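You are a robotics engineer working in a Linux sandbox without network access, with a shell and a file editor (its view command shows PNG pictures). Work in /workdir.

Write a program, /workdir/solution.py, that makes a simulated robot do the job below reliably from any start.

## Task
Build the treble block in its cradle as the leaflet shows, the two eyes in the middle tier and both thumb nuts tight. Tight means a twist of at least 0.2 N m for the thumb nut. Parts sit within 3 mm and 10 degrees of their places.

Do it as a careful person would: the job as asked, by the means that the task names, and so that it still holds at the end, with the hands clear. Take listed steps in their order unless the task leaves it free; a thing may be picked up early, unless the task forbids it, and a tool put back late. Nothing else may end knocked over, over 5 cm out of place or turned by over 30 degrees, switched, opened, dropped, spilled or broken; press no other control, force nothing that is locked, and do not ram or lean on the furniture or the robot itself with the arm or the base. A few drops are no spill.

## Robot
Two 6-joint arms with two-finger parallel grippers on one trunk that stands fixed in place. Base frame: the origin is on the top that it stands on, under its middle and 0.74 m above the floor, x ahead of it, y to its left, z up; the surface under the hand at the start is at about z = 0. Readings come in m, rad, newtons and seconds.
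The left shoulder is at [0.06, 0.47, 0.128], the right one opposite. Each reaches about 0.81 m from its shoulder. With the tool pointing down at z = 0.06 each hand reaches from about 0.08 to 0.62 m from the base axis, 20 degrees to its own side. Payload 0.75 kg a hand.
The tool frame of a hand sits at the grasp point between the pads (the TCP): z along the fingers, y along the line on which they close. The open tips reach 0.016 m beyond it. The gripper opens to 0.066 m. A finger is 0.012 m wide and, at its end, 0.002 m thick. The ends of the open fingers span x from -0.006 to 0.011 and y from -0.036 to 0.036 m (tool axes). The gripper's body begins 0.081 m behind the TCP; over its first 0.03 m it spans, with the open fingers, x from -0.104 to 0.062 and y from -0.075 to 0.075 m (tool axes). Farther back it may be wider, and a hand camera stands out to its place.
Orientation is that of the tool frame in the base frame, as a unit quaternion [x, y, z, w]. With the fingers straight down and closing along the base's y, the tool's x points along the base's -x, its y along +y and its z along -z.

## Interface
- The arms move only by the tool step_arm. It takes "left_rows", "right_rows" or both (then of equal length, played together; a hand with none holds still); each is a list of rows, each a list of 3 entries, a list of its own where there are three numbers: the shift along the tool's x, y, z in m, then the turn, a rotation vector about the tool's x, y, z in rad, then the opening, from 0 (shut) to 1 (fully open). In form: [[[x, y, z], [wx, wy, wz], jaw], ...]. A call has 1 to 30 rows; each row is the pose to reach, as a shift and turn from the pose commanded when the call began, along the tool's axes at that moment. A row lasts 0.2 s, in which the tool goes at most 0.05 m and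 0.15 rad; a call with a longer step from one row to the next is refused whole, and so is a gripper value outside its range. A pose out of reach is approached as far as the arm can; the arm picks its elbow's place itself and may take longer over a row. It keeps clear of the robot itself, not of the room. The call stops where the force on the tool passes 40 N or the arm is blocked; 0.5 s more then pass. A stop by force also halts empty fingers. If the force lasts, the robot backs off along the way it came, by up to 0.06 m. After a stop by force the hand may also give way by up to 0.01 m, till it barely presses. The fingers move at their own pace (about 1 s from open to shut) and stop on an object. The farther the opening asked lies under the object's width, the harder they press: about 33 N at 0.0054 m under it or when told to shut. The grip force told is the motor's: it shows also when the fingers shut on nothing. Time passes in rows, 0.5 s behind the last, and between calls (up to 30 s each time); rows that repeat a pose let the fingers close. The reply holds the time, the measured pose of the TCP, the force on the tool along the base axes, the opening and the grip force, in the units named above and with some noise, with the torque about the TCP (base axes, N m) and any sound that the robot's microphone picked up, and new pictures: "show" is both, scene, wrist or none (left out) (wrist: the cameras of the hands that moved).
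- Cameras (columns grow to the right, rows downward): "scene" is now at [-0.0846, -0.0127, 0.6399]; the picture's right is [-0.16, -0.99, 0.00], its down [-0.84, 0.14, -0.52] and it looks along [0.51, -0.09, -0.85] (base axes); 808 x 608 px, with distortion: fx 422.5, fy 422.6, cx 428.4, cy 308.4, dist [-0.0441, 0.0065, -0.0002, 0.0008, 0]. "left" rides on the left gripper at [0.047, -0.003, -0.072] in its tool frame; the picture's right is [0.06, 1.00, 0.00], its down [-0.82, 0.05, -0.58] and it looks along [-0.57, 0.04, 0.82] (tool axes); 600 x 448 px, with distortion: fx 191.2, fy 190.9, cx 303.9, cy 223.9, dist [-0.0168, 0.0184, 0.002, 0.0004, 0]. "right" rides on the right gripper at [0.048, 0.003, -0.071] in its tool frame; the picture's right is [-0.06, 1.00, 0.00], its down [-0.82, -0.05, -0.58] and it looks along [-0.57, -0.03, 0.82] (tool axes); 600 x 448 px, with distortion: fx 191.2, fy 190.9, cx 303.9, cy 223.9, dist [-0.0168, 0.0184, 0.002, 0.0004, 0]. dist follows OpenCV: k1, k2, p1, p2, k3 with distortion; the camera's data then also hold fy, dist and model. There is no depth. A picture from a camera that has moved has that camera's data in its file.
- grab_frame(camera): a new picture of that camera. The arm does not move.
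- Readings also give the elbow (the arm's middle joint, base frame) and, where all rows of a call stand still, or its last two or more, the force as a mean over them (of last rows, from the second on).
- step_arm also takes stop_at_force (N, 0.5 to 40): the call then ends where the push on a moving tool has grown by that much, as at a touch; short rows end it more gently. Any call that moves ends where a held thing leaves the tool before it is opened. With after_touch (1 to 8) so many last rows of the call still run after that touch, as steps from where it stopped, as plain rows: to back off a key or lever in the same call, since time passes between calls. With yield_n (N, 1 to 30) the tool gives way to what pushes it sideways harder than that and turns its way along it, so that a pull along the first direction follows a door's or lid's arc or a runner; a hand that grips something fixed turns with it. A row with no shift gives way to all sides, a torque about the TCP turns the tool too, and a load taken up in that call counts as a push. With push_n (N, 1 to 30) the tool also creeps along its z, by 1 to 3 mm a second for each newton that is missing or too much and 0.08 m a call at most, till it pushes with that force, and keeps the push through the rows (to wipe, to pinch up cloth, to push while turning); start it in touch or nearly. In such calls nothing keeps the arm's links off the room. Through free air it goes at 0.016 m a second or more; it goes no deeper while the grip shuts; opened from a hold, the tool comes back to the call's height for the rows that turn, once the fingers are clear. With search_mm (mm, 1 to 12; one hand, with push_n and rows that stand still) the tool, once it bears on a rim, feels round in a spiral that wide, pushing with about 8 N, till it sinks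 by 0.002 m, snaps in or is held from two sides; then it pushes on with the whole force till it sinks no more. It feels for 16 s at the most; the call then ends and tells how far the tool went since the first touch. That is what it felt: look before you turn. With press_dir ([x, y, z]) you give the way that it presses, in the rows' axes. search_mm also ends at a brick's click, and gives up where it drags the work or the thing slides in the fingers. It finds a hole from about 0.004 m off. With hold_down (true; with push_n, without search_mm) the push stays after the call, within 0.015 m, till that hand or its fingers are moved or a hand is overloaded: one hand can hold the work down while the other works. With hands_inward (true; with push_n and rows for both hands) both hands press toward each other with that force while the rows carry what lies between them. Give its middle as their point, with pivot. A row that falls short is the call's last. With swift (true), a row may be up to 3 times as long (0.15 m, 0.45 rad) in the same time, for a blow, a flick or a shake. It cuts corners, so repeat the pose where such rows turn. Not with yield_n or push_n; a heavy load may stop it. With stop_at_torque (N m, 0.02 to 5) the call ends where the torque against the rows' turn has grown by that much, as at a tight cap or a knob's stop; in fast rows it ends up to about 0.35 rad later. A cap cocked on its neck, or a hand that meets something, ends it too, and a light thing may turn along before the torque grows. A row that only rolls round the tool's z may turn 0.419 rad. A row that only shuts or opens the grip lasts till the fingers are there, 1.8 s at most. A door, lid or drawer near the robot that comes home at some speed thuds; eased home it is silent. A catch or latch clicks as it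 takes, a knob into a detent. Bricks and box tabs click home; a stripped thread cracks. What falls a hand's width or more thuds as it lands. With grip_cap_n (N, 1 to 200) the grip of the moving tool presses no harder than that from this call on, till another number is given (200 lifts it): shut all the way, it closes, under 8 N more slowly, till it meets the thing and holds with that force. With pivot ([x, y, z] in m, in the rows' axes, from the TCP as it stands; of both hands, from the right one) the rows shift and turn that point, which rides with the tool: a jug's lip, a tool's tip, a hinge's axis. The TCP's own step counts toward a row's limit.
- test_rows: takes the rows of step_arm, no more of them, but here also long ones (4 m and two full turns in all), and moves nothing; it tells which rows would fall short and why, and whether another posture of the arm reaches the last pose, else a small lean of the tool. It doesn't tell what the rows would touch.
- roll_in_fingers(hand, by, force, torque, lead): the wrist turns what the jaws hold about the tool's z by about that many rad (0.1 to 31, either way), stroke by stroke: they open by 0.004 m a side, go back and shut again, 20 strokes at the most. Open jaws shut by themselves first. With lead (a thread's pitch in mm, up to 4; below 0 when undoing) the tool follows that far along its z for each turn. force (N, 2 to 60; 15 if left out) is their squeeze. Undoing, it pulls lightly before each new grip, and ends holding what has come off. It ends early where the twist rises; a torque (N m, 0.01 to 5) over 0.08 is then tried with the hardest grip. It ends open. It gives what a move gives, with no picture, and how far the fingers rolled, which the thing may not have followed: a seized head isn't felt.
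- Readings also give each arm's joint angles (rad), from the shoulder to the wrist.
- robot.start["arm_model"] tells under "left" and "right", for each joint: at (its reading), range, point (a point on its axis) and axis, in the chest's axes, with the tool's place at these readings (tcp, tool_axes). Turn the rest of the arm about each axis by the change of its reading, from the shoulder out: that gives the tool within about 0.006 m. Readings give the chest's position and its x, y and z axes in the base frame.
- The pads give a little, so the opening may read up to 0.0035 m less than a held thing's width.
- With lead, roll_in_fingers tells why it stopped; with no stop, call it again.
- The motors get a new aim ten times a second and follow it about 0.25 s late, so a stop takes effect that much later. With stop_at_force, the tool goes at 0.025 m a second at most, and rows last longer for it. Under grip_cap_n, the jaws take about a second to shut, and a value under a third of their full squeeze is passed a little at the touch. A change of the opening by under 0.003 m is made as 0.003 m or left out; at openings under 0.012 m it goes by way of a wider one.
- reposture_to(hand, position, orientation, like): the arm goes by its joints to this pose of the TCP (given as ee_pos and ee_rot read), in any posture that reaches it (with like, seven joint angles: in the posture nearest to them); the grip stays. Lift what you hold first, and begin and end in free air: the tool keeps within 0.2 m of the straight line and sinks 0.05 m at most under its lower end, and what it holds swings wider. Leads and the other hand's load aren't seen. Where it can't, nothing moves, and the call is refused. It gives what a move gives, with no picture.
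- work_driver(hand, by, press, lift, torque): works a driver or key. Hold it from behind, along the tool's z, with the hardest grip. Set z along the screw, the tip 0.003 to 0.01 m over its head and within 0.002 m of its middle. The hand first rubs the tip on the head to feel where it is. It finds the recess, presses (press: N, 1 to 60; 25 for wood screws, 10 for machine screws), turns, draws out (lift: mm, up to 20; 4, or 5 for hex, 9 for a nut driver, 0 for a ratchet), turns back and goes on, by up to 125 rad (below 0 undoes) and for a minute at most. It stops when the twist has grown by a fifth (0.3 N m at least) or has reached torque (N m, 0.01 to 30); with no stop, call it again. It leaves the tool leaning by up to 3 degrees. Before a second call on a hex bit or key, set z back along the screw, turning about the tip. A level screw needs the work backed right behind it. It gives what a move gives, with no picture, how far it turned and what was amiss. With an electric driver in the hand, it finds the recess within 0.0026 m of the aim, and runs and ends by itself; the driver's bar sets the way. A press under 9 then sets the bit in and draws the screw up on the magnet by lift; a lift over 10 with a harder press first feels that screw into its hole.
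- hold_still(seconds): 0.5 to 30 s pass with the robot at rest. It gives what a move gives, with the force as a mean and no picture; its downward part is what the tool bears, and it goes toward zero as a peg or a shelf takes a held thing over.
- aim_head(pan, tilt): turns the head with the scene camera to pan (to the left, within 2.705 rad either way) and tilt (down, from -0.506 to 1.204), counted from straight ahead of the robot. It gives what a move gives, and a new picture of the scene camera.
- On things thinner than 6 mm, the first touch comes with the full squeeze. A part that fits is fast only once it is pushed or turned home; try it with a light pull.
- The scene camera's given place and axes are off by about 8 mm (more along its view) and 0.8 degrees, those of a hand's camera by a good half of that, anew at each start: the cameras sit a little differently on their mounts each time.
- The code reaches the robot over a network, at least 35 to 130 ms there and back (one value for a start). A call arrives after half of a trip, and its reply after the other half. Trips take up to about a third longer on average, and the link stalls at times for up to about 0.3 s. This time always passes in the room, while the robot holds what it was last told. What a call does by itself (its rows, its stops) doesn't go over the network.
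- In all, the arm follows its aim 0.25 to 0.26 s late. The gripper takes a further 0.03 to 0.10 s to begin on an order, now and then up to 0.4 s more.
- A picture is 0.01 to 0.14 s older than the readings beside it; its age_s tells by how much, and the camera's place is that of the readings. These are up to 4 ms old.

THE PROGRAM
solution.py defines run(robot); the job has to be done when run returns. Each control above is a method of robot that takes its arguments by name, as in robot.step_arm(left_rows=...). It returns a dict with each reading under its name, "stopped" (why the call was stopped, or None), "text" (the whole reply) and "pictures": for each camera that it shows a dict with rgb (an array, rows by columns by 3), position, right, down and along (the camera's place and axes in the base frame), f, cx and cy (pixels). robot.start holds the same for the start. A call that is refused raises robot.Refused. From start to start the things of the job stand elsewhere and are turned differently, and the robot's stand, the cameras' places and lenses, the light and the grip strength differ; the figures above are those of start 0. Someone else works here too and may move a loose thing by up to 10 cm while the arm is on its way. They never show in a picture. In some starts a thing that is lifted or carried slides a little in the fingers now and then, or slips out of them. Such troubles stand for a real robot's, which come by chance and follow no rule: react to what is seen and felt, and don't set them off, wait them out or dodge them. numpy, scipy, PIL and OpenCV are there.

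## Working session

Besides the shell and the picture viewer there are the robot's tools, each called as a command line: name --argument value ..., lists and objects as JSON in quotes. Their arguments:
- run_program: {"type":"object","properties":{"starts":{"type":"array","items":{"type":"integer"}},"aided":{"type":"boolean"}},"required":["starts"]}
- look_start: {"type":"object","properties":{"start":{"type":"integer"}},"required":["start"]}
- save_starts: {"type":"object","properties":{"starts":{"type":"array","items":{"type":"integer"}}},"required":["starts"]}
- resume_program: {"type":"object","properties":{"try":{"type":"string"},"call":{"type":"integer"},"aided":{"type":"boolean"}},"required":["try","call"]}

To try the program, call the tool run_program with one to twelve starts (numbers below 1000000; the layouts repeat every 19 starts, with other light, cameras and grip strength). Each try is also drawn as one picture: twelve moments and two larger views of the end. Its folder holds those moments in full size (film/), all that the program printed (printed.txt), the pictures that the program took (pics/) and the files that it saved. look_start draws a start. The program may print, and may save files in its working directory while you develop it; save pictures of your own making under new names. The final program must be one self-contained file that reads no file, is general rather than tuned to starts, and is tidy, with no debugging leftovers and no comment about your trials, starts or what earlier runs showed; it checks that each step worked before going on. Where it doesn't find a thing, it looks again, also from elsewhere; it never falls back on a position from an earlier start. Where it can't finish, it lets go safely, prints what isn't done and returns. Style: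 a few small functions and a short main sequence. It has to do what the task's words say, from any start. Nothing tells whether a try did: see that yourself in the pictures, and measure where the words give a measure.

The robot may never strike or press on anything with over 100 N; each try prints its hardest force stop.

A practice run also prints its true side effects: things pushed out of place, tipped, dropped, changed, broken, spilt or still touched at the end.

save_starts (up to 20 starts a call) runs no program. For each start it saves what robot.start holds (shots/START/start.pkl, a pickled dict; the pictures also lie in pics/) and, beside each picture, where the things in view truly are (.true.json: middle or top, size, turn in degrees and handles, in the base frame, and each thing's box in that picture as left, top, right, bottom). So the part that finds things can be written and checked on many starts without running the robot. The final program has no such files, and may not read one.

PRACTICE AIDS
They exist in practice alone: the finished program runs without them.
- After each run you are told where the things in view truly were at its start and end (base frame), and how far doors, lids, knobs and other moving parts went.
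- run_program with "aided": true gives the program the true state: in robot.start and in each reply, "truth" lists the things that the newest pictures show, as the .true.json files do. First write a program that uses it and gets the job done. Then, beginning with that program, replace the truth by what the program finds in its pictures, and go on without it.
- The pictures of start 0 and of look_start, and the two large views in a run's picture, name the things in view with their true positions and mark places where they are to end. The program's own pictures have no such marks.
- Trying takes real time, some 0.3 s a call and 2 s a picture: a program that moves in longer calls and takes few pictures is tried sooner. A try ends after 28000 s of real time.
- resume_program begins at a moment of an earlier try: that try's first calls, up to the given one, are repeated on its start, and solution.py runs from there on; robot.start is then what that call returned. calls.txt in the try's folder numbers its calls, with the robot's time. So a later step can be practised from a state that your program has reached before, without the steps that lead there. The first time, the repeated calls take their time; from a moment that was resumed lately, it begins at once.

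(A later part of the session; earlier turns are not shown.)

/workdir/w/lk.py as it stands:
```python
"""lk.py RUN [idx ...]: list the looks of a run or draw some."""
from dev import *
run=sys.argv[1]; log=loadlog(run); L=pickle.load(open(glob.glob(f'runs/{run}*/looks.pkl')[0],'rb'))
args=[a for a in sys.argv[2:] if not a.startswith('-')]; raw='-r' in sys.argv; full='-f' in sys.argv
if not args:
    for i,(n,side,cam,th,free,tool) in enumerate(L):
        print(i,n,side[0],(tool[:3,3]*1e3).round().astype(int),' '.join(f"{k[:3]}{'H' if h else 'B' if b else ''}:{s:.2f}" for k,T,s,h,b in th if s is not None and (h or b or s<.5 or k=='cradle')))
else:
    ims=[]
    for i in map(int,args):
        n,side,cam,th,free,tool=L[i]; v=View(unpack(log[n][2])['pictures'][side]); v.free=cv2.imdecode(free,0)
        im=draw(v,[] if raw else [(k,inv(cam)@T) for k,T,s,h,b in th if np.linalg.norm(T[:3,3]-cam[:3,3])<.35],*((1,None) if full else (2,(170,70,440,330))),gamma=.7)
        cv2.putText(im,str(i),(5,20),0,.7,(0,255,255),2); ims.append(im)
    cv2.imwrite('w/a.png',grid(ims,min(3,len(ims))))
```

```bash
cd /workdir; grep -v "  pick\|  line\|  width" runs/033_start35/detail.txt | cut -c1-230
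```

```text
[7 L-1] table [ 0.002 -0.702  0.798  0.575] [ 0.604 -0.293  0.604  0.153] ['bush']
[33 L-1] left [-16.6   6.6 -13.9  34.7 -13.5  23. ] [ 0.  -0.3  0.6 -0.  -0.   0. ] [ 0.   0.6  1.   2.2  4.2 -0.2] [0.3 0.  0.1 0.  0.8 0.6] [ 0.5  5.7 -3.3 -4.5  0.4  0.8]
[33 L-1] right [-10.6   5.7   2.5   4.1  17.2 -37.2] [ 0.  -0.1 -0.4  1.7  0.8  0. ] [ 1.3  0.2  0.6 -0.3 -4.1  1.3] [-0.1 -0.1 -0.1 -1.   0.2 -0.6] [-4.  -4.5  7.9  6.5  5.   3.3]
[34 L-1] examine bush [ 0.605 -0.303  0.024] 3
[38 L1] fit bush 1.29 (array([ 0.622, -0.308,  0.   ]), 'tilt 0')
[38 L1]   STEP 0 bolted cheek
[38 L1] plan bolted cheek 3.1 left direct w 12 lean -35 drop 0 take 0.5 put 0.7 [0.43 0.16]
[53 L9]   lower 0 [ 1.  -0.2  4.6 -5.2 -4.5 -0.1] [1.4 0.6 7.4]
[54 L9]   bear [ 1.3  0.9  4.2 -6.6 -8.6  4.4] [0.6 3.9 8.6]
[55 L9]   bear [  1.4   1.2   3.5  -4.9 -10.3   7.2] [ 6.2 -1.5 14.4]
[57 L10]   put [  0.    0.1   0.1   1.5  -1.2 -11.9] share 0.90
[58 L10]   STEP 1 wooden spacer
[58 L10] plan wooden spacer 3.0 left direct w 28 lean -35 drop 0 take 0.3 put 0.9 [0.23 0.26]
[69 L16]   lower 87 [-1.2  0.6  0.5  0.6  5.2 -2.1] [ 1.  -2.8  5.6]
[72 L19] slid? wooden spacer 0.95 0.67 [ -1.8   0.3   1.2   5.5  30.  -10.9]
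[74 L21]   lower 74 [-0.1 -0.4  1.3 -3.8 -4.  -1.1] [ 1.3 -0.9  5.5]
[75 L21]   lower 56 [-0.3 -0.3  1.4 -1.8 -0.3  0.5] [ 1.7 -2.1  5.6]
[76 L21]   lower 38 [-0.6  0.2  1.8 -2.6 -0.4 -3.1] [ 2.  -1.9  5.5]
[77 L21]   lower 19 [-0.2  0.6  1.  -2.1 -3.2 -5.3] [-1.3  3.3  4. ]
[78 L21]   lower 0 [-0.7  0.7  1.6 -0.9 -1.6 -7.8] [ 0.9 -4.1  5.4]
[80 L22]   put [-0.3  0.2 -0.2 -0.2 -1.3  1.9] share 0.89
[81 L22]   STEP 2 wooden spacer
[81 L22] plan wooden spacer 3.0 right direct w 54 lean 5 drop 0 take 0.3 put 0.5 [ 0.28 -0.02]
[93 L27]   lower 87 [-0.4  0.2  0.5  3.4  2.9  1.9] [1.  1.3 5.1]
[96 L29]   lower 74 [-0.6  0.1  1.3 -0.7  2.4  2.1] [1.8 2.1 6.6]
[97 L29]   lower 57 [-0.6  0.3  1.6 -0.1  0.6  2.5] [1.6 3.1 6.2]
[98 L29]   lower 38 [-0.5  0.8  2.2  0.7  1.8  0.5] [1.7 1.9 6.3]
[99 L29]   lower 19 [ 0.   1.   1.2 -1.9  2.  -0. ] [1.9 3.5 6.2]
[100 L29]   lower 0 [-0.7  0.8  5.  -2.1  6.3 -3.9] [ 6.1  6.3 15.8]
[102 L30]   put [ -0.1   0.6  -0.    0.5  -1.3 -12.4] share 0.94
[103 L30]   STEP 3 bush
[103 L30] plan bush 2.8 right direct w 19 lean -35 drop 0 take 0.3 put 0.6 [ 0.17 -0.35]
[113 L36]   lower 74 [-0.9 -0.4  0.1  1.1  6.1 -3. ] [-0.5 -0.1  5.4]
[114 L36]   lower 56 [-0.9 -0.4  0.6 -1.4  4.2 -3.2] [1.3 2.5 5.8]
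[115 L36]   lower 37 [-1.1 -0.4  0.9 -2.1  5.9 -5.5] [1.2 3.  6.3]
[116 L36]   lower 19 [-0.6 -1.  -0.7  0.   5.7 -0.2] [0.  4.3 4.9]
[117 L36]   lower 0 [-0.8 -0.5 -0.5  0.2  2.3  0.8] [0.2 0.9 6.2]
[119 L37]   put [0. 0. 0. 0. 0. 0.] share 0.00
[119 L37] Trying again, as the bush does not lie in its place
[121 L37] examine bush [ 0.391 -0.071  0.032] 3
[125 L39] fit bush 0.85 (array([ 0.388, -0.08 ,  0.03 ]), 'tilt 87')
[126 L40] fit bush 0.75 (array([ 0.392, -0.072,  0.022]), 'tilt 3')
[126 L40] on posts bush [  1.    0.7  -2.3  26.7 -47.4   0.6]
[126 L40]   STEP 4 sheave
[126 L40] plan sheave 0.8 right direct w 52 lean 5 drop 0 take 0.3 put 0.3 [ 0.23 -0.21]
[135 L45]   lower 74 [ 0.2  0.3  0.  -0.1  4.7  2.6] [2.1 3.1 5.9]
[136 L45]   lower 59 [ 0.5  0.2  0.5 -0.1  4.2  3.2] [2.  3.9 5.6]
[137 L45]   lower 45 [0.7 0.2 0.4 0.5 4.3 1.7] [2.8 4.1 6.2]
[138 L45]   lower 30 [1.  0.2 0.3 0.5 3.9 2.4] [1.5 3.6 5.8]
[140 L46]   lower 6 [0.4 0.6 5.2 5.9 1.8 1.6] [ 1.7  2.  14.8]
[142 L46] pressed 18 4 11.2 [ -0.1  -0.1   2.6  -7.1   0.2 146.1] [ -9.5 -11.2   4.6]
[143 L47] slid? sheave 0.77 0.40 [  1.1  -0.1  -1.1  -1.4 -56.8  -0.1]
[143 L48] after [  0.5   0.2   3.5  56.4 -26.8 146.1] 0.75
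[145 L48] pressed 24 4 3.5 [  0.3   0.5   2.5  51.2 -26.  140.6] [-10.7 -12.6  13.7]
[146 L49] after [  0.1   0.1   2.7  55.3 -20.7 152. ] 0.62
[148 L49] pressed 24 4 2.7 [ -0.    0.8   1.4  56.8 -24.5 149.4] [-5.2 -5.3 15.3]
[149 L50] after [  0.2   0.5   0.6  64.4 -24.6 148.2] 0.63
[151 L51]   put [ 0.2  0.3  0.   6.  -6.9 -0. ] share 0.82
[152 L51]   STEP 5 partition
[152 L51] plan partition 0.8 right direct w 58 lean 5 drop 0 take 0.3 put 0.3 [ 0.42 -0.3 ]
[163 L57]   lower 70 [-0.5 -0.3 -2.2  6.5  3.3 -1. ] [3.8 3.8 6.1]
[165 L58]   lower 57 [-0.2 -0.  -0.9  1.1  5.7  1.4] [1.7 1.6 5.3]
[166 L58]   lower 37 [ 0.  -0.2 -0.1 -0.8  3.4 -0.1] [2.  2.4 6.7]
[167 L58]   lower 19 [-0.1 -0.1 -0.9 -2.5  4.5  0.7] [2.5 2.8 5.8]
[168 L58]   lower 0 [-0.2 -0.4  0.6 -1.5  3.1  0. ] [-0.9 -2.   6.3]
[170 L59]   put [ -0.3  -0.3  -0.5   5.5 -10.6  -4. ] share 0.85
[171 L59]   STEP 6 small eye
[171 L59] plan small eye 3.0 left direct w 53 lean -35 drop 0 take 0.5 put 0.6 [0.12 0.21]
[184 L64]   lower 60 [ 0.5 -0.2 -3.5  3.9 -5.3  1.8] [ 2.9 -4.8  3.6]
[186 L65]   lower 47 [-0.8  0.4  0.2  3.5 -1.9 -3.2] [ 1.1 -2.9  4.5]
[187 L65]   lower 31 [-0.8  0.6  0.5  2.6 -1.5 -5.3] [-0.1 -2.8  3.5]
[188 L65]   lower 16 [-0.8  0.9  0.3  3.2 -1.7 -6.8] [ 2.  -2.2  3.8]
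[189 L65]   lower 0 [-1.1  0.7  0.3  3.8 -0.4 -8.3] [ 2.2 -2.6  4.1]
[191 L66]   put [-0.6  0.5 -1.6  4.1 -1.5 -8.9] share 0.83
[192 L66]   STEP 7 large eye
[192 L66] plan large eye 7.1 left stopover w 54 lean -5 drop 0 take 0.3 put 0.3 [0.54 0.37]
[202 L71]   lower 0 [-0.1  0.5 -0.   1.8  7.2  0.5] [-0.1 -1.2  7.4]
[204 L72]   put [ 0.   0.3 -0.3  8.6 15.4  1.4] share 0.84
[205 L72] plan large eye 2.6 right direct w 54 lean -5 drop 0 take 0.3 put 0.3 [ 0.16 -0.  ]
[217 L77]   lower 60 [-0.5 -0.1 -0.6  1.2 -1.1  1.5] [2.1 2.2 4.5]
[219 L78]   lower 47 [-0.2 -0.2  0.2 -1.2  2.   3.8] [1.9 2.5 4.4]
[220 L78]   lower 31 [-0.5 -0.3 -0.  -0.6  1.7  3.7] [1.9 3.  4.8]
[221 L78]   lower 16 [-0.  -0.6 -0.5 -1.9  2.1  4.1] [-1.6 -0.4  3.5]
[222 L78]   lower 0 [-0.4 -0.3 -0.5 -2.   1.   2. ] [3.1 3.3 4.3]
[224 L79]   put [-0.1 -0.2 -0.9  0.6  5.4  3.3] share 0.70
[225 L79]   STEP 8 bush
[225 L79] plan bush 0.7 right direct w 19 lean -5 drop 0 take 0.2 put 0.5 [ 0.36 -0.23]
[235 L85]   lower 47 [-0.2 -0.1 -0.5 -2.6  4.3  5.2] [1.  2.8 6. ]
[236 L85]   lower 31 [-0.2  0.1  0.1 -2.7  1.1  1.5] [1.6 3.1 5.9]
[237 L85]   lower 16 [-0.2  0.2 -0.5 -1.8 -0.6  0.3] [2.1 3.5 6.1]
[238 L85]   lower 0 [ 0.1  0.3  0.7 -4.4 -0.1  0.2] [2.6 5.4 9.8]
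[240 L86]   put [-0.2 -0.3  1.5 -5.   8.8 -0. ] share 0.86
[241 L86]   STEP 9 sheave
[241 L86] plan sheave 0.7 right direct w 52 lean -5 drop 0 take 0.2 put 0.4 [ 0.27 -0.32]
[251 L91]   lower 47 [ 0.2  0.5  0.3  1.4  1.6 -6.4] [2.7 3.5 6.8]
[252 L91]   lower 30 [ 0.   0.9  0.5  4.6  2.3 -4.2] [2.6 4.7 6.5]
[254 L92]   lower 6 [ 0.8  0.2  0.2 -0.6 -3.2 -1.7] [2.3 2.8 6.3]
[255 L92]   lower 0 [ 0.4  0.9  0.3 -2.3 -2.4 -1.2] [2.6 2.3 5.6]
[257 L93]   put [ 0.3  0.5 -0.1 -9.  -5.  -0. ] share 0.87
[258 L93]   STEP 10 partition
[258 L93] plan partition 0.9 right direct w 58 lean 5 drop 0 take 0.4 put 0.3 [ 0.54 -0.26]
[267 L98]   lower 43 [-0.  -0.1 -0.4  0.1 -0.9  2. ] [2.3 2.6 6.2]
[269 L99]   lower 30 [-0.1  0.1  0.5  0.5 -2.2  0.1] [2.4 3.1 6.5]
[270 L99]   lower 15 [-0.   0.   1.3 -0.6 -3.2 -1.8] [2.2 2.5 6.6]
[271 L99]   lower 0 [-0.   0.   0.6  0.5 -2.2 -2.9] [1.8 2.1 5.3]
[273 L100]   put [ -0.1  -0.   -0.1 -14.    0.7   6. ] share 0.90
[274 L100]   STEP 11 wooden spacer
[274 L100] plan wooden spacer 4.2 left direct w 28 lean -35 drop 0 take 1.4 put 1.0 [0.37 0.27]
[285 L104] slid? wooden spacer 0.95 0.53 [ -1.2   0.2   0.3   5.   -7.2 -13.5]
[287 L106]   lower 33 [-0.   0.3  0.4  0.8 -4.3  0.4] [ 1.4 -4.4  5.2]
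[289 L107]   lower 20 [ -0.7  -1.2   7.  -18.8  -4.6  -7.4] [  3.9 -12.3  14.8]
[290 L108] wiggle wooden spacer 20 7.0 [ 0.5 -0.7 -1.8  4.  -2.6  3. ] [ 1.6 -2.1  2.8]
[291 L108]   lower 0 [ 0.  -0.8  3.7  3.2 -0.9  0.5] [-1.  -1.   7.7]
[292 L108]   bear [ 0.4 -1.2 -0.3 -0.4 -2.   0.1] [ 1.4 -6.5  8.4]
[294 L109]   put [-0.  -0.7 -0.3  9.3 -2.1  5.3] share 0.97
[295 L109]   STEP 12 wooden spacer
[295 L109] plan wooden spacer 10.9 left stopover w 54 lean -25 drop 0 take 5.1 put 0.4 [0.48 0.01]
[303 L112]   STOP out of reach ["left hand out of reach, approached as far as the arm can: row 19 (row 19: the arm would meet the robot's body; short by 0.008 m and 0.0 rad)"] [0.39, 0.08, 0.14] 0.0518
[304 L112] Trying again, as the left arm was held up: out of reach
[310 L113] examine wooden spacer [0.475 0.007 0.008] 2
[321 L115] fit wooden spacer 1.44 (array([0.477, 0.009, 0.   ]), 'tilt 0')
[321 L115] plan wooden spacer 11.7 left stopover w 54 lean 25 drop 0 take 4.8 put 0.4 [0.48 0.01]
[325 L117]   STOP stopped in row 3 (left hand): the held thing left the tool; the commanded pose is now the measured one [] [-0.27, -0.25, 0.1] 0.0
[326 L117] Trying again, as the left arm was held up: stopped in row 3 (left hand): the held thing left the tool; the commanded pose is now the measured one
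[328 L118] gone [('wooden spacer', array([0.477, 0.008]), 0)]
[328 L118] examine wooden spacer [0.398 0.021 0.008] 3
[330 L119] examine wooden spacer [ 0.49  -0.026  0.008] 1
[334 L120] fit wooden spacer 1.45 (array([ 0.487, -0.019,  0.   ]), 'tilt 0')
[334 L120] plan wooden spacer 3.5 right direct w 28 lean -25 drop 0 take 2.1 put 0.5 [ 0.49 -0.02]
[345 L126]   lower 33 [ 0.2  0.1  0.3 -0.5  2.5 -1.2] [1.3 2.1 6.8]
[347 L127]   lower 20 [-0.2 -0.2  0.2 -1.1 -0.8 -3.7] [1.  2.2 6.9]
[348 L127]   lower 10 [-0.2  0.2  0.2 -0.3 -1.5 -3.3] [0.9 2.1 6.4]
[349 L127]   lower 0 [ 0.2 -0.  -0.   1.2 -2.8 -2.7] [0.7 2.3 6.7]
[351 L128]   put [ 0.   0.4  0.2 11.2 -3.  -8.1] share 0.95
[352 L128]   STEP 13 bush
[352 L128] Stopped, as no way was found to bring a bush to its place. Not fitted: bush, sheave, strapped cheek, nut, nut
```

```bash
cd /workdir; grep -v "  pick\|  line\|  width\|  lower\|  bear" runs/033_start47/detail.txt | cut -c1-230 | head -170
```

```text
[7 L-1] table [ 0.002 -0.648  0.758  0.629] [ 0.552 -0.236  0.552  0.201] []
[33 L-1] left [-0.7  4.1 -7.5 25.5  3.6 -3.8] [ 0.  -0.5  0.7 -0.4 -4.2  0. ] [-1.1  1.8  0.1  1.7  4.   1.4] [ 0.2 -0.  -0.   1.9  0.3  1.7] [-0.9  2.   5.6 -5.5 -2.  -1.4]
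[33 L-1] right [  4.7   2.   -3.2  21.3 -39.7  95.2] [ 0.  -0.2  0.7 -1.3  0.1  0. ] [-1.3 -1.7  0.2 -2.9 -0.4 -1.6] [ 0.   0.1 -0.1 -2.   0.4 -0.5] [ 3.5 -0.9 -7.5  8.4  0.5  1.9]
[34 L-1]   STEP 0 bolted cheek
[34 L-1] plan bolted cheek 1.2 left direct w 12 lean -15 drop 0 take 0.4 put 0.7 [0.45 0.16]
[48 L8]   put [-0.1 -0.   0.4 -2.4  1.5 -5.1] share 0.91
[49 L8]   STEP 1 wooden spacer
[49 L8] plan wooden spacer 2.7 left direct w 28 lean -35 drop 0 take 0.2 put 0.6 [0.19 0.24]
[55 L11] slid? wooden spacer 0.73 0.51 [ -0.3   0.5  -0.8   5.5  15.7 -26.9]
[67 L17]   put [ 0.1  0.3 -0.6 -4.8  2.1 -3.3] share 0.64
[68 L17]   STEP 2 wooden spacer
[68 L17] plan wooden spacer 3.3 right direct w 54 lean 5 drop 1 take 0.3 put 0.8 [ 0.23 -0.01]
[88 L25]   put [-0.3  0.6 -0.1 -6.3  4.7  6.2] share 0.77
[89 L25]   STEP 3 bush
[89 L25] plan bush 2.7 right direct w 19 lean -35 drop 0 take 0.2 put 0.7 [ 0.06 -0.27]
[97 L27] PRACTICE DROP bush [ 0.327 -0.024  0.124]
[99 L27] Trying again, as practice drop
[102 L27] examine bush [ 0.342 -0.017  0.032] 3
[106 L29] fit bush 0.59 (array([ 0.346, -0.051,  0.04 ]), 'tilt 83')
[107 L30] fit bush 0.49 (array([ 0.357, -0.044,  0.036]), 'tilt 70')
[111 L30] gone [('strapped cheek', array([0.277, 0.165]), np.float64(0.26798561151079137))]
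[111 L30] examine strapped cheek [0.312 0.221 0.008] 3
[114 L32] fit strapped cheek 1.26 (array([0.314, 0.223, 0.   ]), 'tilt 0')
[114 L32] examine bush [ 0.336 -0.015  0.053] 3
[119 L34] fit bush 0.82 (array([ 0.341, -0.024,  0.026]), 'tilt 71')
[120 L35] fit bush 0.67 (array([ 0.341, -0.024,  0.024]), 'tilt 70')
[120 L35] examine bush [ 0.344 -0.204  0.008] 3
[127 L39] examine bush [ 0.329 -0.048  0.031] 3
[132 L41] fit bush 0.72 (array([ 0.349, -0.051,  0.038]), 'tilt 88')
[134 L42] fit bush 0.66 (array([ 0.351, -0.02 ,  0.031]), 'tilt 90')
[134 L42] examine bush [0.338 0.052 0.025] 3
[140 L44] examine bush [0.307 0.223 0.022] 3
[141 L45] examine bush [0.294 0.051 0.02 ] 3
[145 L47] fit bush 1.22 (array([0.301, 0.048, 0.022]), 'tilt 89')
[145 L47] plan righting bush 3.5 left w 19 tilt 89 -> 14 take 1.3
[156 L50] examine bush [0.235 0.153 0.008] 3
[158 L52] fit bush 1.34 (array([0.235, 0.153, 0.   ]), 'tilt 0')
[158 L52] plan bush 2.8 left direct w 19 lean -35 drop 0 take 0.3 put 0.6 [0.24 0.15]
[173 L59]   put [ 0.1 -0.2 -2.1  1.7  0.3 -0. ] share 0.86
[174 L59]   STEP 4 sheave
[174 L59] plan sheave 0.8 right direct w 52 lean 5 drop 0 take 0.2 put 0.3 [ 0.25 -0.11]
[185 L61] PRACTICE DROP sheave [ 0.292 -0.08   0.175]
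[187 L61] Trying again, as practice drop
[193 L62] examine sheave [ 0.258 -0.084  0.008] 3
[210 L74] examine sheave [ 0.58  -0.248  0.044] 3
[213 L76] fit sheave 0.00 False
[215 L77] fit sheave 0.00 False
[215 L77] examine sheave [ 0.63  -0.403  0.008] 3
[219 L79] fit sheave 0.00 False
[220 L80] fit sheave 0.00 False
[222 L81] examine sheave [ 0.384 -0.437  0.008] 3
[224 L83] fit sheave 0.00 False
[226 L84] fit sheave 0.00 False
[228 L85] examine sheave [ 0.342 -0.171  0.008] 3
[231 L87] fit sheave 0.00 False
[233 L88] fit sheave 0.00 False
[234 L89] examine sheave [ 0.247 -0.145  0.008] 3
[236 L91] fit sheave 0.00 False
[238 L92] fit sheave 0.00 False
[240 L93] examine sheave [ 0.303 -0.02   0.019] 3
[242 L95] examine sheave [0.143 0.042 0.008] 3
[249 L97] fit sheave 1.22 (array([0.155, 0.041, 0.011]), 'tilt 28')
[249 L97] plan sheave 1.2 right direct w 52 lean -5 drop 0 take 0.4 put 0.9 [0.16 0.04]
[256 L98] gone [('bush', array([0.155, 0.05 ]), np.float64(0.24615384615384617))]
[256 L98] Trying again, as things have been moved
[258 L99] examine bush [0.151 0.022 0.046] 3
[264 L100] examine bush [0.319 0.017 0.032] 3
[268 L102] fit bush 0.86 (array([ 0.335, -0.039,  0.028]), 'tilt 82')
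[269 L103] fit bush 0.66 (array([ 0.335, -0.038,  0.028]), 'tilt 80')
[273 L103] examine bush [0.29  0.198 0.008] 3
[275 L104] examine bush [0.273 0.25  0.008] 3
[279 L107] examine bush [0.318 0.275 0.008] 3
[281 L109] examine bush [ 0.328 -0.047  0.031] 3
[286 L111] fit bush 0.68 (array([ 0.341, -0.039,  0.034]), 'tilt 67')
[288 L112] fit bush 0.66 (array([ 0.354, -0.038,  0.03 ]), 'tilt 89')
[288 L112] examine bush [0.342 0.053 0.026] 3
[294 L114] examine bush [0.308 0.223 0.021] 3
[295 L115] examine bush [0.284 0.067 0.008] 3
[297 L117] examine bush [ 0.35  -0.189  0.008] 3
[301 L118] examine bush [ 0.373 -0.234  0.017] 3
[306 L120] examine bush [ 0.344 -0.01   0.091] 3
[312 L122] fit bush 0.66 (array([ 0.341, -0.043,  0.037]), 'tilt 82')
[313 L123] fit bush 0.57 (array([ 0.351, -0.035,  0.049]), 'tilt 88')
[318 L124] examine bush [ 0.472 -0.189  0.008] 3
[322 L125] examine bush [0.371 0.076 0.008] 3
[328 L127] examine bush [0.335 0.031 0.084] 3
[329 L128] examine bush [ 0.342 -0.057  0.069] 3
[337 L130] examine bush [ 0.506 -0.164  0.008] 3
[341 L131] examine bush [ 0.344 -0.01   0.069] 3
[344 L133] fit bush 0.59 (array([ 0.346, -0.034,  0.048]), 'tilt 86')
[345 L134] fit bush 0.65 (array([ 0.332, -0.002,  0.054]), 'tilt 89')
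[350 L135] examine bush [0.17  0.061 0.018] 3
[351 L136] examine bush [0.35  0.208 0.008] 3
[356 L139] examine bush [ 0.495 -0.234  0.017] 3
[357 L140] examine bush [ 0.5   -0.192  0.017] 3
[360 L142] examine bush [ 0.475 -0.289  0.009] 3
[364 L144] examine bush [ 0.335 -0.083  0.026] 3
[368 L146] fit bush 0.68 (array([ 0.347, -0.054,  0.053]), 'tilt 84')
[369 L147] fit bush 0.59 (array([ 0.34 , -0.05 ,  0.049]), 'tilt 70')
[369 L147] examine bush [ 0.385 -0.291  0.018] 3
[372 L149] examine bush [ 0.354 -0.271  0.008] 3
[373 L150] examine bush [ 0.358 -0.107  0.008] 3
[376 L152] examine bush [ 0.285 -0.003  0.01 ] 3
[377 L153] examine bush [ 0.465 -0.216  0.008] 3
[380 L155] examine bush [ 0.369 -0.18   0.008] 3
[382 L156] examine bush [ 0.369 -0.193  0.017] 3
[384 L158] examine bush [0.318 0.164 0.011] 3
[392 L161] examine bush [ 0.313 -0.107  0.009] 3
[395 L163] plan sheave 2.7 right direct w 52 lean -5 drop 0 take 1.9 put 0.9 [0.15 0.04]
[416 L173]   put [-0.1  1.  -0.1 -1.9  3.1  0. ] share 0.92
[417 L173]   STEP 5 partition
[417 L173] plan partition 1.0 right direct w 58 lean -15 drop 0 take 0.3 put 0.5 [ 0.38 -0.24]
[425 L175] PRACTICE DROP partition [ 0.351 -0.036  0.138]
[427 L175] Trying again, as practice drop
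[430 L175] examine partition [ 0.341 -0.016  0.049] 3
[432 L177] fit partition 0.10 (array([ 0.342, -0.016,  0.03 ]), 'tilt 6')
[433 L178] fit partition 0.03 (array([ 0.342, -0.016,  0.03 ]), 'tilt 2')
[437 L178] examine partition [ 0.46  -0.011  0.008] 3
[440 L180] fit partition 1.42 (array([ 0.458, -0.011,  0.   ]), 'tilt 0')
[440 L180] examine bush [0.293 0.193 0.008] 3
[445 L181] examine bush [ 0.336 -0.037  0.047] 3
[451 L183] fit bush 0.18 (array([ 0.349, -0.056,  0.033]), 'tilt 84')
[452 L184] fit bush 0.53 (array([ 0.316, -0.046,  0.04 ]), 'tilt 87')
[457 L187] examine bush [ 0.437 -0.043  0.016] 3
[460 L188] examine bush [ 0.316 -0.006  0.035] 3
[463 L190] fit bush 0.56 (array([0.333, 0.011, 0.052]), 'tilt 80')
[465 L191] fit bush 0.34 (array([0.315, 0.041, 0.048]), 'tilt 79')
[470 L192] examine bush [0.442 0.019 0.008] 1
[472 L193] examine bush [0.308 0.224 0.022] 3
[475 L195] examine bush [0.337 0.006 0.047] 3
[479 L197] fit bush 0.55 (array([0.34 , 0.022, 0.052]), 'tilt 90')
[480 L198] fit bush 0.00 False
[480 L198] examine bush [0.154 0.052 0.008] 3
[484 L200] fit bush 1.27 (array([0.155, 0.051, 0.   ]), 'tilt 0')
[484 L200] plan partition 1.1 right direct w 58 lean -5 drop 0 take 0.3 put 0.8 [ 0.5  -0.23]
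[503 L207]   put [ 0.3  0.3 -0.1  2.6  0.6  2. ] share 0.88
[504 L207]   STEP 6 small eye
[504 L207] plan small eye 1.2 left direct w 53 lean 5 drop 0 take 0.3 put 0.7 [0.16 0.14]
[514 L209] PRACTICE DROP small eye [0.183 0.103 0.104]
[516 L209] Trying again, as practice drop
[519 L210] gone [('bush', array([0.155, 0.051]), np.float64(0.17272727272727273))]
[519 L210] examine small eye [0.173 0.069 0.008] 3
[522 L212] fit small eye 1.25 (array([0.177, 0.068, 0.   ]), 'tilt 0')
[522 L212] examine bush [0.138 0.03  0.008] 3
[525 L214] fit bush 1.29 (array([0.139, 0.031, 0.   ]), 'tilt 0')
[525 L214] plan small eye 1.6 left direct w 53 lean -5 drop 0 take 0.2 put 1.3 [0.18 0.07]
[543 L223]   put [ 0.4 -1.1 -2.9 -7.2 -9.4 12.3] share 0.74
[544 L223]   STEP 7 large eye
[544 L223] plan large eye 4.3 left direct w 54 lean -25 drop 0 take 0.8 put 0.7 [0.37 0.36]
[554 L226] PRACTICE DROP large eye [0.397 0.02  0.121]
[556 L226] Trying again, as practice drop
[559 L227] examine large eye [0.469 0.001 0.018] 2
[566 L229] fit large eye 1.37 (array([0.484, 0.015, 0.01 ]), 'tilt 1')
[566 L229] plan large eye 9.2 right direct w 54 lean -25 drop 0 take 5.8 put 0.5 [0.48 0.01]
[584 L237]   put [ 0.1  0.8 -1.4 -2.  10.9 -5. ] share 0.77
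[585 L237]   STEP 8 bush
[585 L237] plan bush 0.8 right direct w 19 lean 5 drop 0 take 0.3 put 0.3 [0.14 0.03]
[593 L239] PRACTICE DROP bush [0.166 0.038 0.109]
[595 L239] Trying again, as practice drop
[601 L240] examine bush [0.138 0.032 0.008] 3
[609 L242] fit bush 1.32 (array([0.137, 0.031, 0.   ]), 'tilt 0')
[609 L242] plan bush 0.9 right direct w 19 lean -5 drop 0 take 0.3 put 0.6 [0.14 0.03]
[628 L248]   put [-0.4 -0.  -0.8  2.3 -7.5  0.1] share 0.79
[629 L248]   STEP 9 sheave
[629 L248] plan sheave 0.8 right direct w 52 lean -5 drop 0 take 0.2 put 0.6 [ 0.12 -0.13]
[645 L255]   put [ 1.3 -0.6 -0.1  8.9 -3.8  0. ] share 0.88
[646 L255]   STEP 10 partition
[646 L255] plan partition 2.8 right direct w 58 lean 15 drop 0 take 0.5 put 0.3 [ 0.46 -0.01]
[648 L256] Trying again, as the partition is not where it was
[650 L257] examine partition [ 0.46  -0.011  0.008] 3
```

```bash
cd /workdir; grep -v "  pick\|  line\|  width\|  lower\|  bear" runs/033_start47/detail.txt | cut -c1-260 | sed -n 171,195p; python3 w/lk.py 033_start35 36 37 38 39 40 128
```

```text
[652 L259] fit partition 1.33 (array([ 0.461, -0.012,  0.   ]), 'tilt 0')
[652 L259] plan partition 2.8 right direct w 58 lean 25 drop 0 take 0.7 put 0.3 [ 0.46 -0.01]
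[666 L266]   put [-0.2 -0.3 -0.2 -0.9  0.  -3.9] share 0.91
[667 L266]   STEP 11 wooden spacer
[667 L266] plan wooden spacer 0.9 left direct w 28 lean 5 drop 0 take 0.4 put 0.3 [0.25 0.33]
[677 L268] PRACTICE DROP wooden spacer [0.325 0.248 0.113]
[679 L268] Trying again, as practice drop
[685 L269] examine wooden spacer [0.248 0.324 0.008] 3
[687 L271] fit wooden spacer 1.43 (array([0.246, 0.327, 0.   ]), 'tilt 0')
[687 L271] plan wooden spacer 1.1 left direct w 28 lean -5 drop 0 take 0.6 put 0.5 [0.25 0.33]
[704 L279]   put [ -0.3  -0.1  -0.8  -8.  -12.1  -3.1] share 0.83
[705 L279]   STEP 12 wooden spacer
[705 L279] plan wooden spacer 7.3 left stopover w 54 lean -35 drop 0 take 0.4 put 0.5 [0.14 0.37]
[707 L279]   STOP out of reach ["left hand out of reach, approached as far as the arm can: row 18 (row 18: the arm would meet the robot's body; short by 0.005 m and 0.0 rad)"] [0.25, 0.09, -0.05] 0.0619
[708 L279] Trying again, as the left arm was held up: out of reach
[710 L280] plan wooden spacer 8.8 left stopover w 54 lean -35 drop 0 take 1.9 put 0.5 [0.14 0.37]
[711 L280]   STOP out of reach ["left hand out of reach, approached as far as the arm can: row 21 (row 21: the arm would meet the robot's body; short by 0.006 m and 0.0 rad)"] [0.16, 0.19, 0.08] 0.0619
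[712 L280] Trying again, as the left arm was held up: out of reach
[714 L281] plan wooden spacer 10.3 left stopover w 54 lean -35 drop 0 take 3.4 put 0.5 [0.14 0.37]
[715 L281]   STOP out of reach ["left hand out of reach, approached as far as the arm can: row 21 (row 21: the arm would meet the robot's body; short by 0.006 m and 0.0 rad)"] [0.2, 0.16, 0.04] 0.0619
[716 L281] Trying again, as the left arm was held up: out of reach
[718 L282] plan wooden spacer 11.8 left stopover w 54 lean -35 drop 0 take 4.9 put 0.5 [0.14 0.37]
[719 L282]   STOP out of reach ["left hand out of reach, approached as far as the arm can: row 21 (row 21: the arm would meet the robot's body; short by 0.008 m and 0.0 rad)"] [0.22, 0.18, 0.04] 0.0619
[720 L282] Trying again, as the left arm was held up: out of reach
[722 L283] plan wooden spacer 13.3 left stopover w 54 lean -35 drop 0 take 6.4 put 0.5 [0.14 0.37]
```

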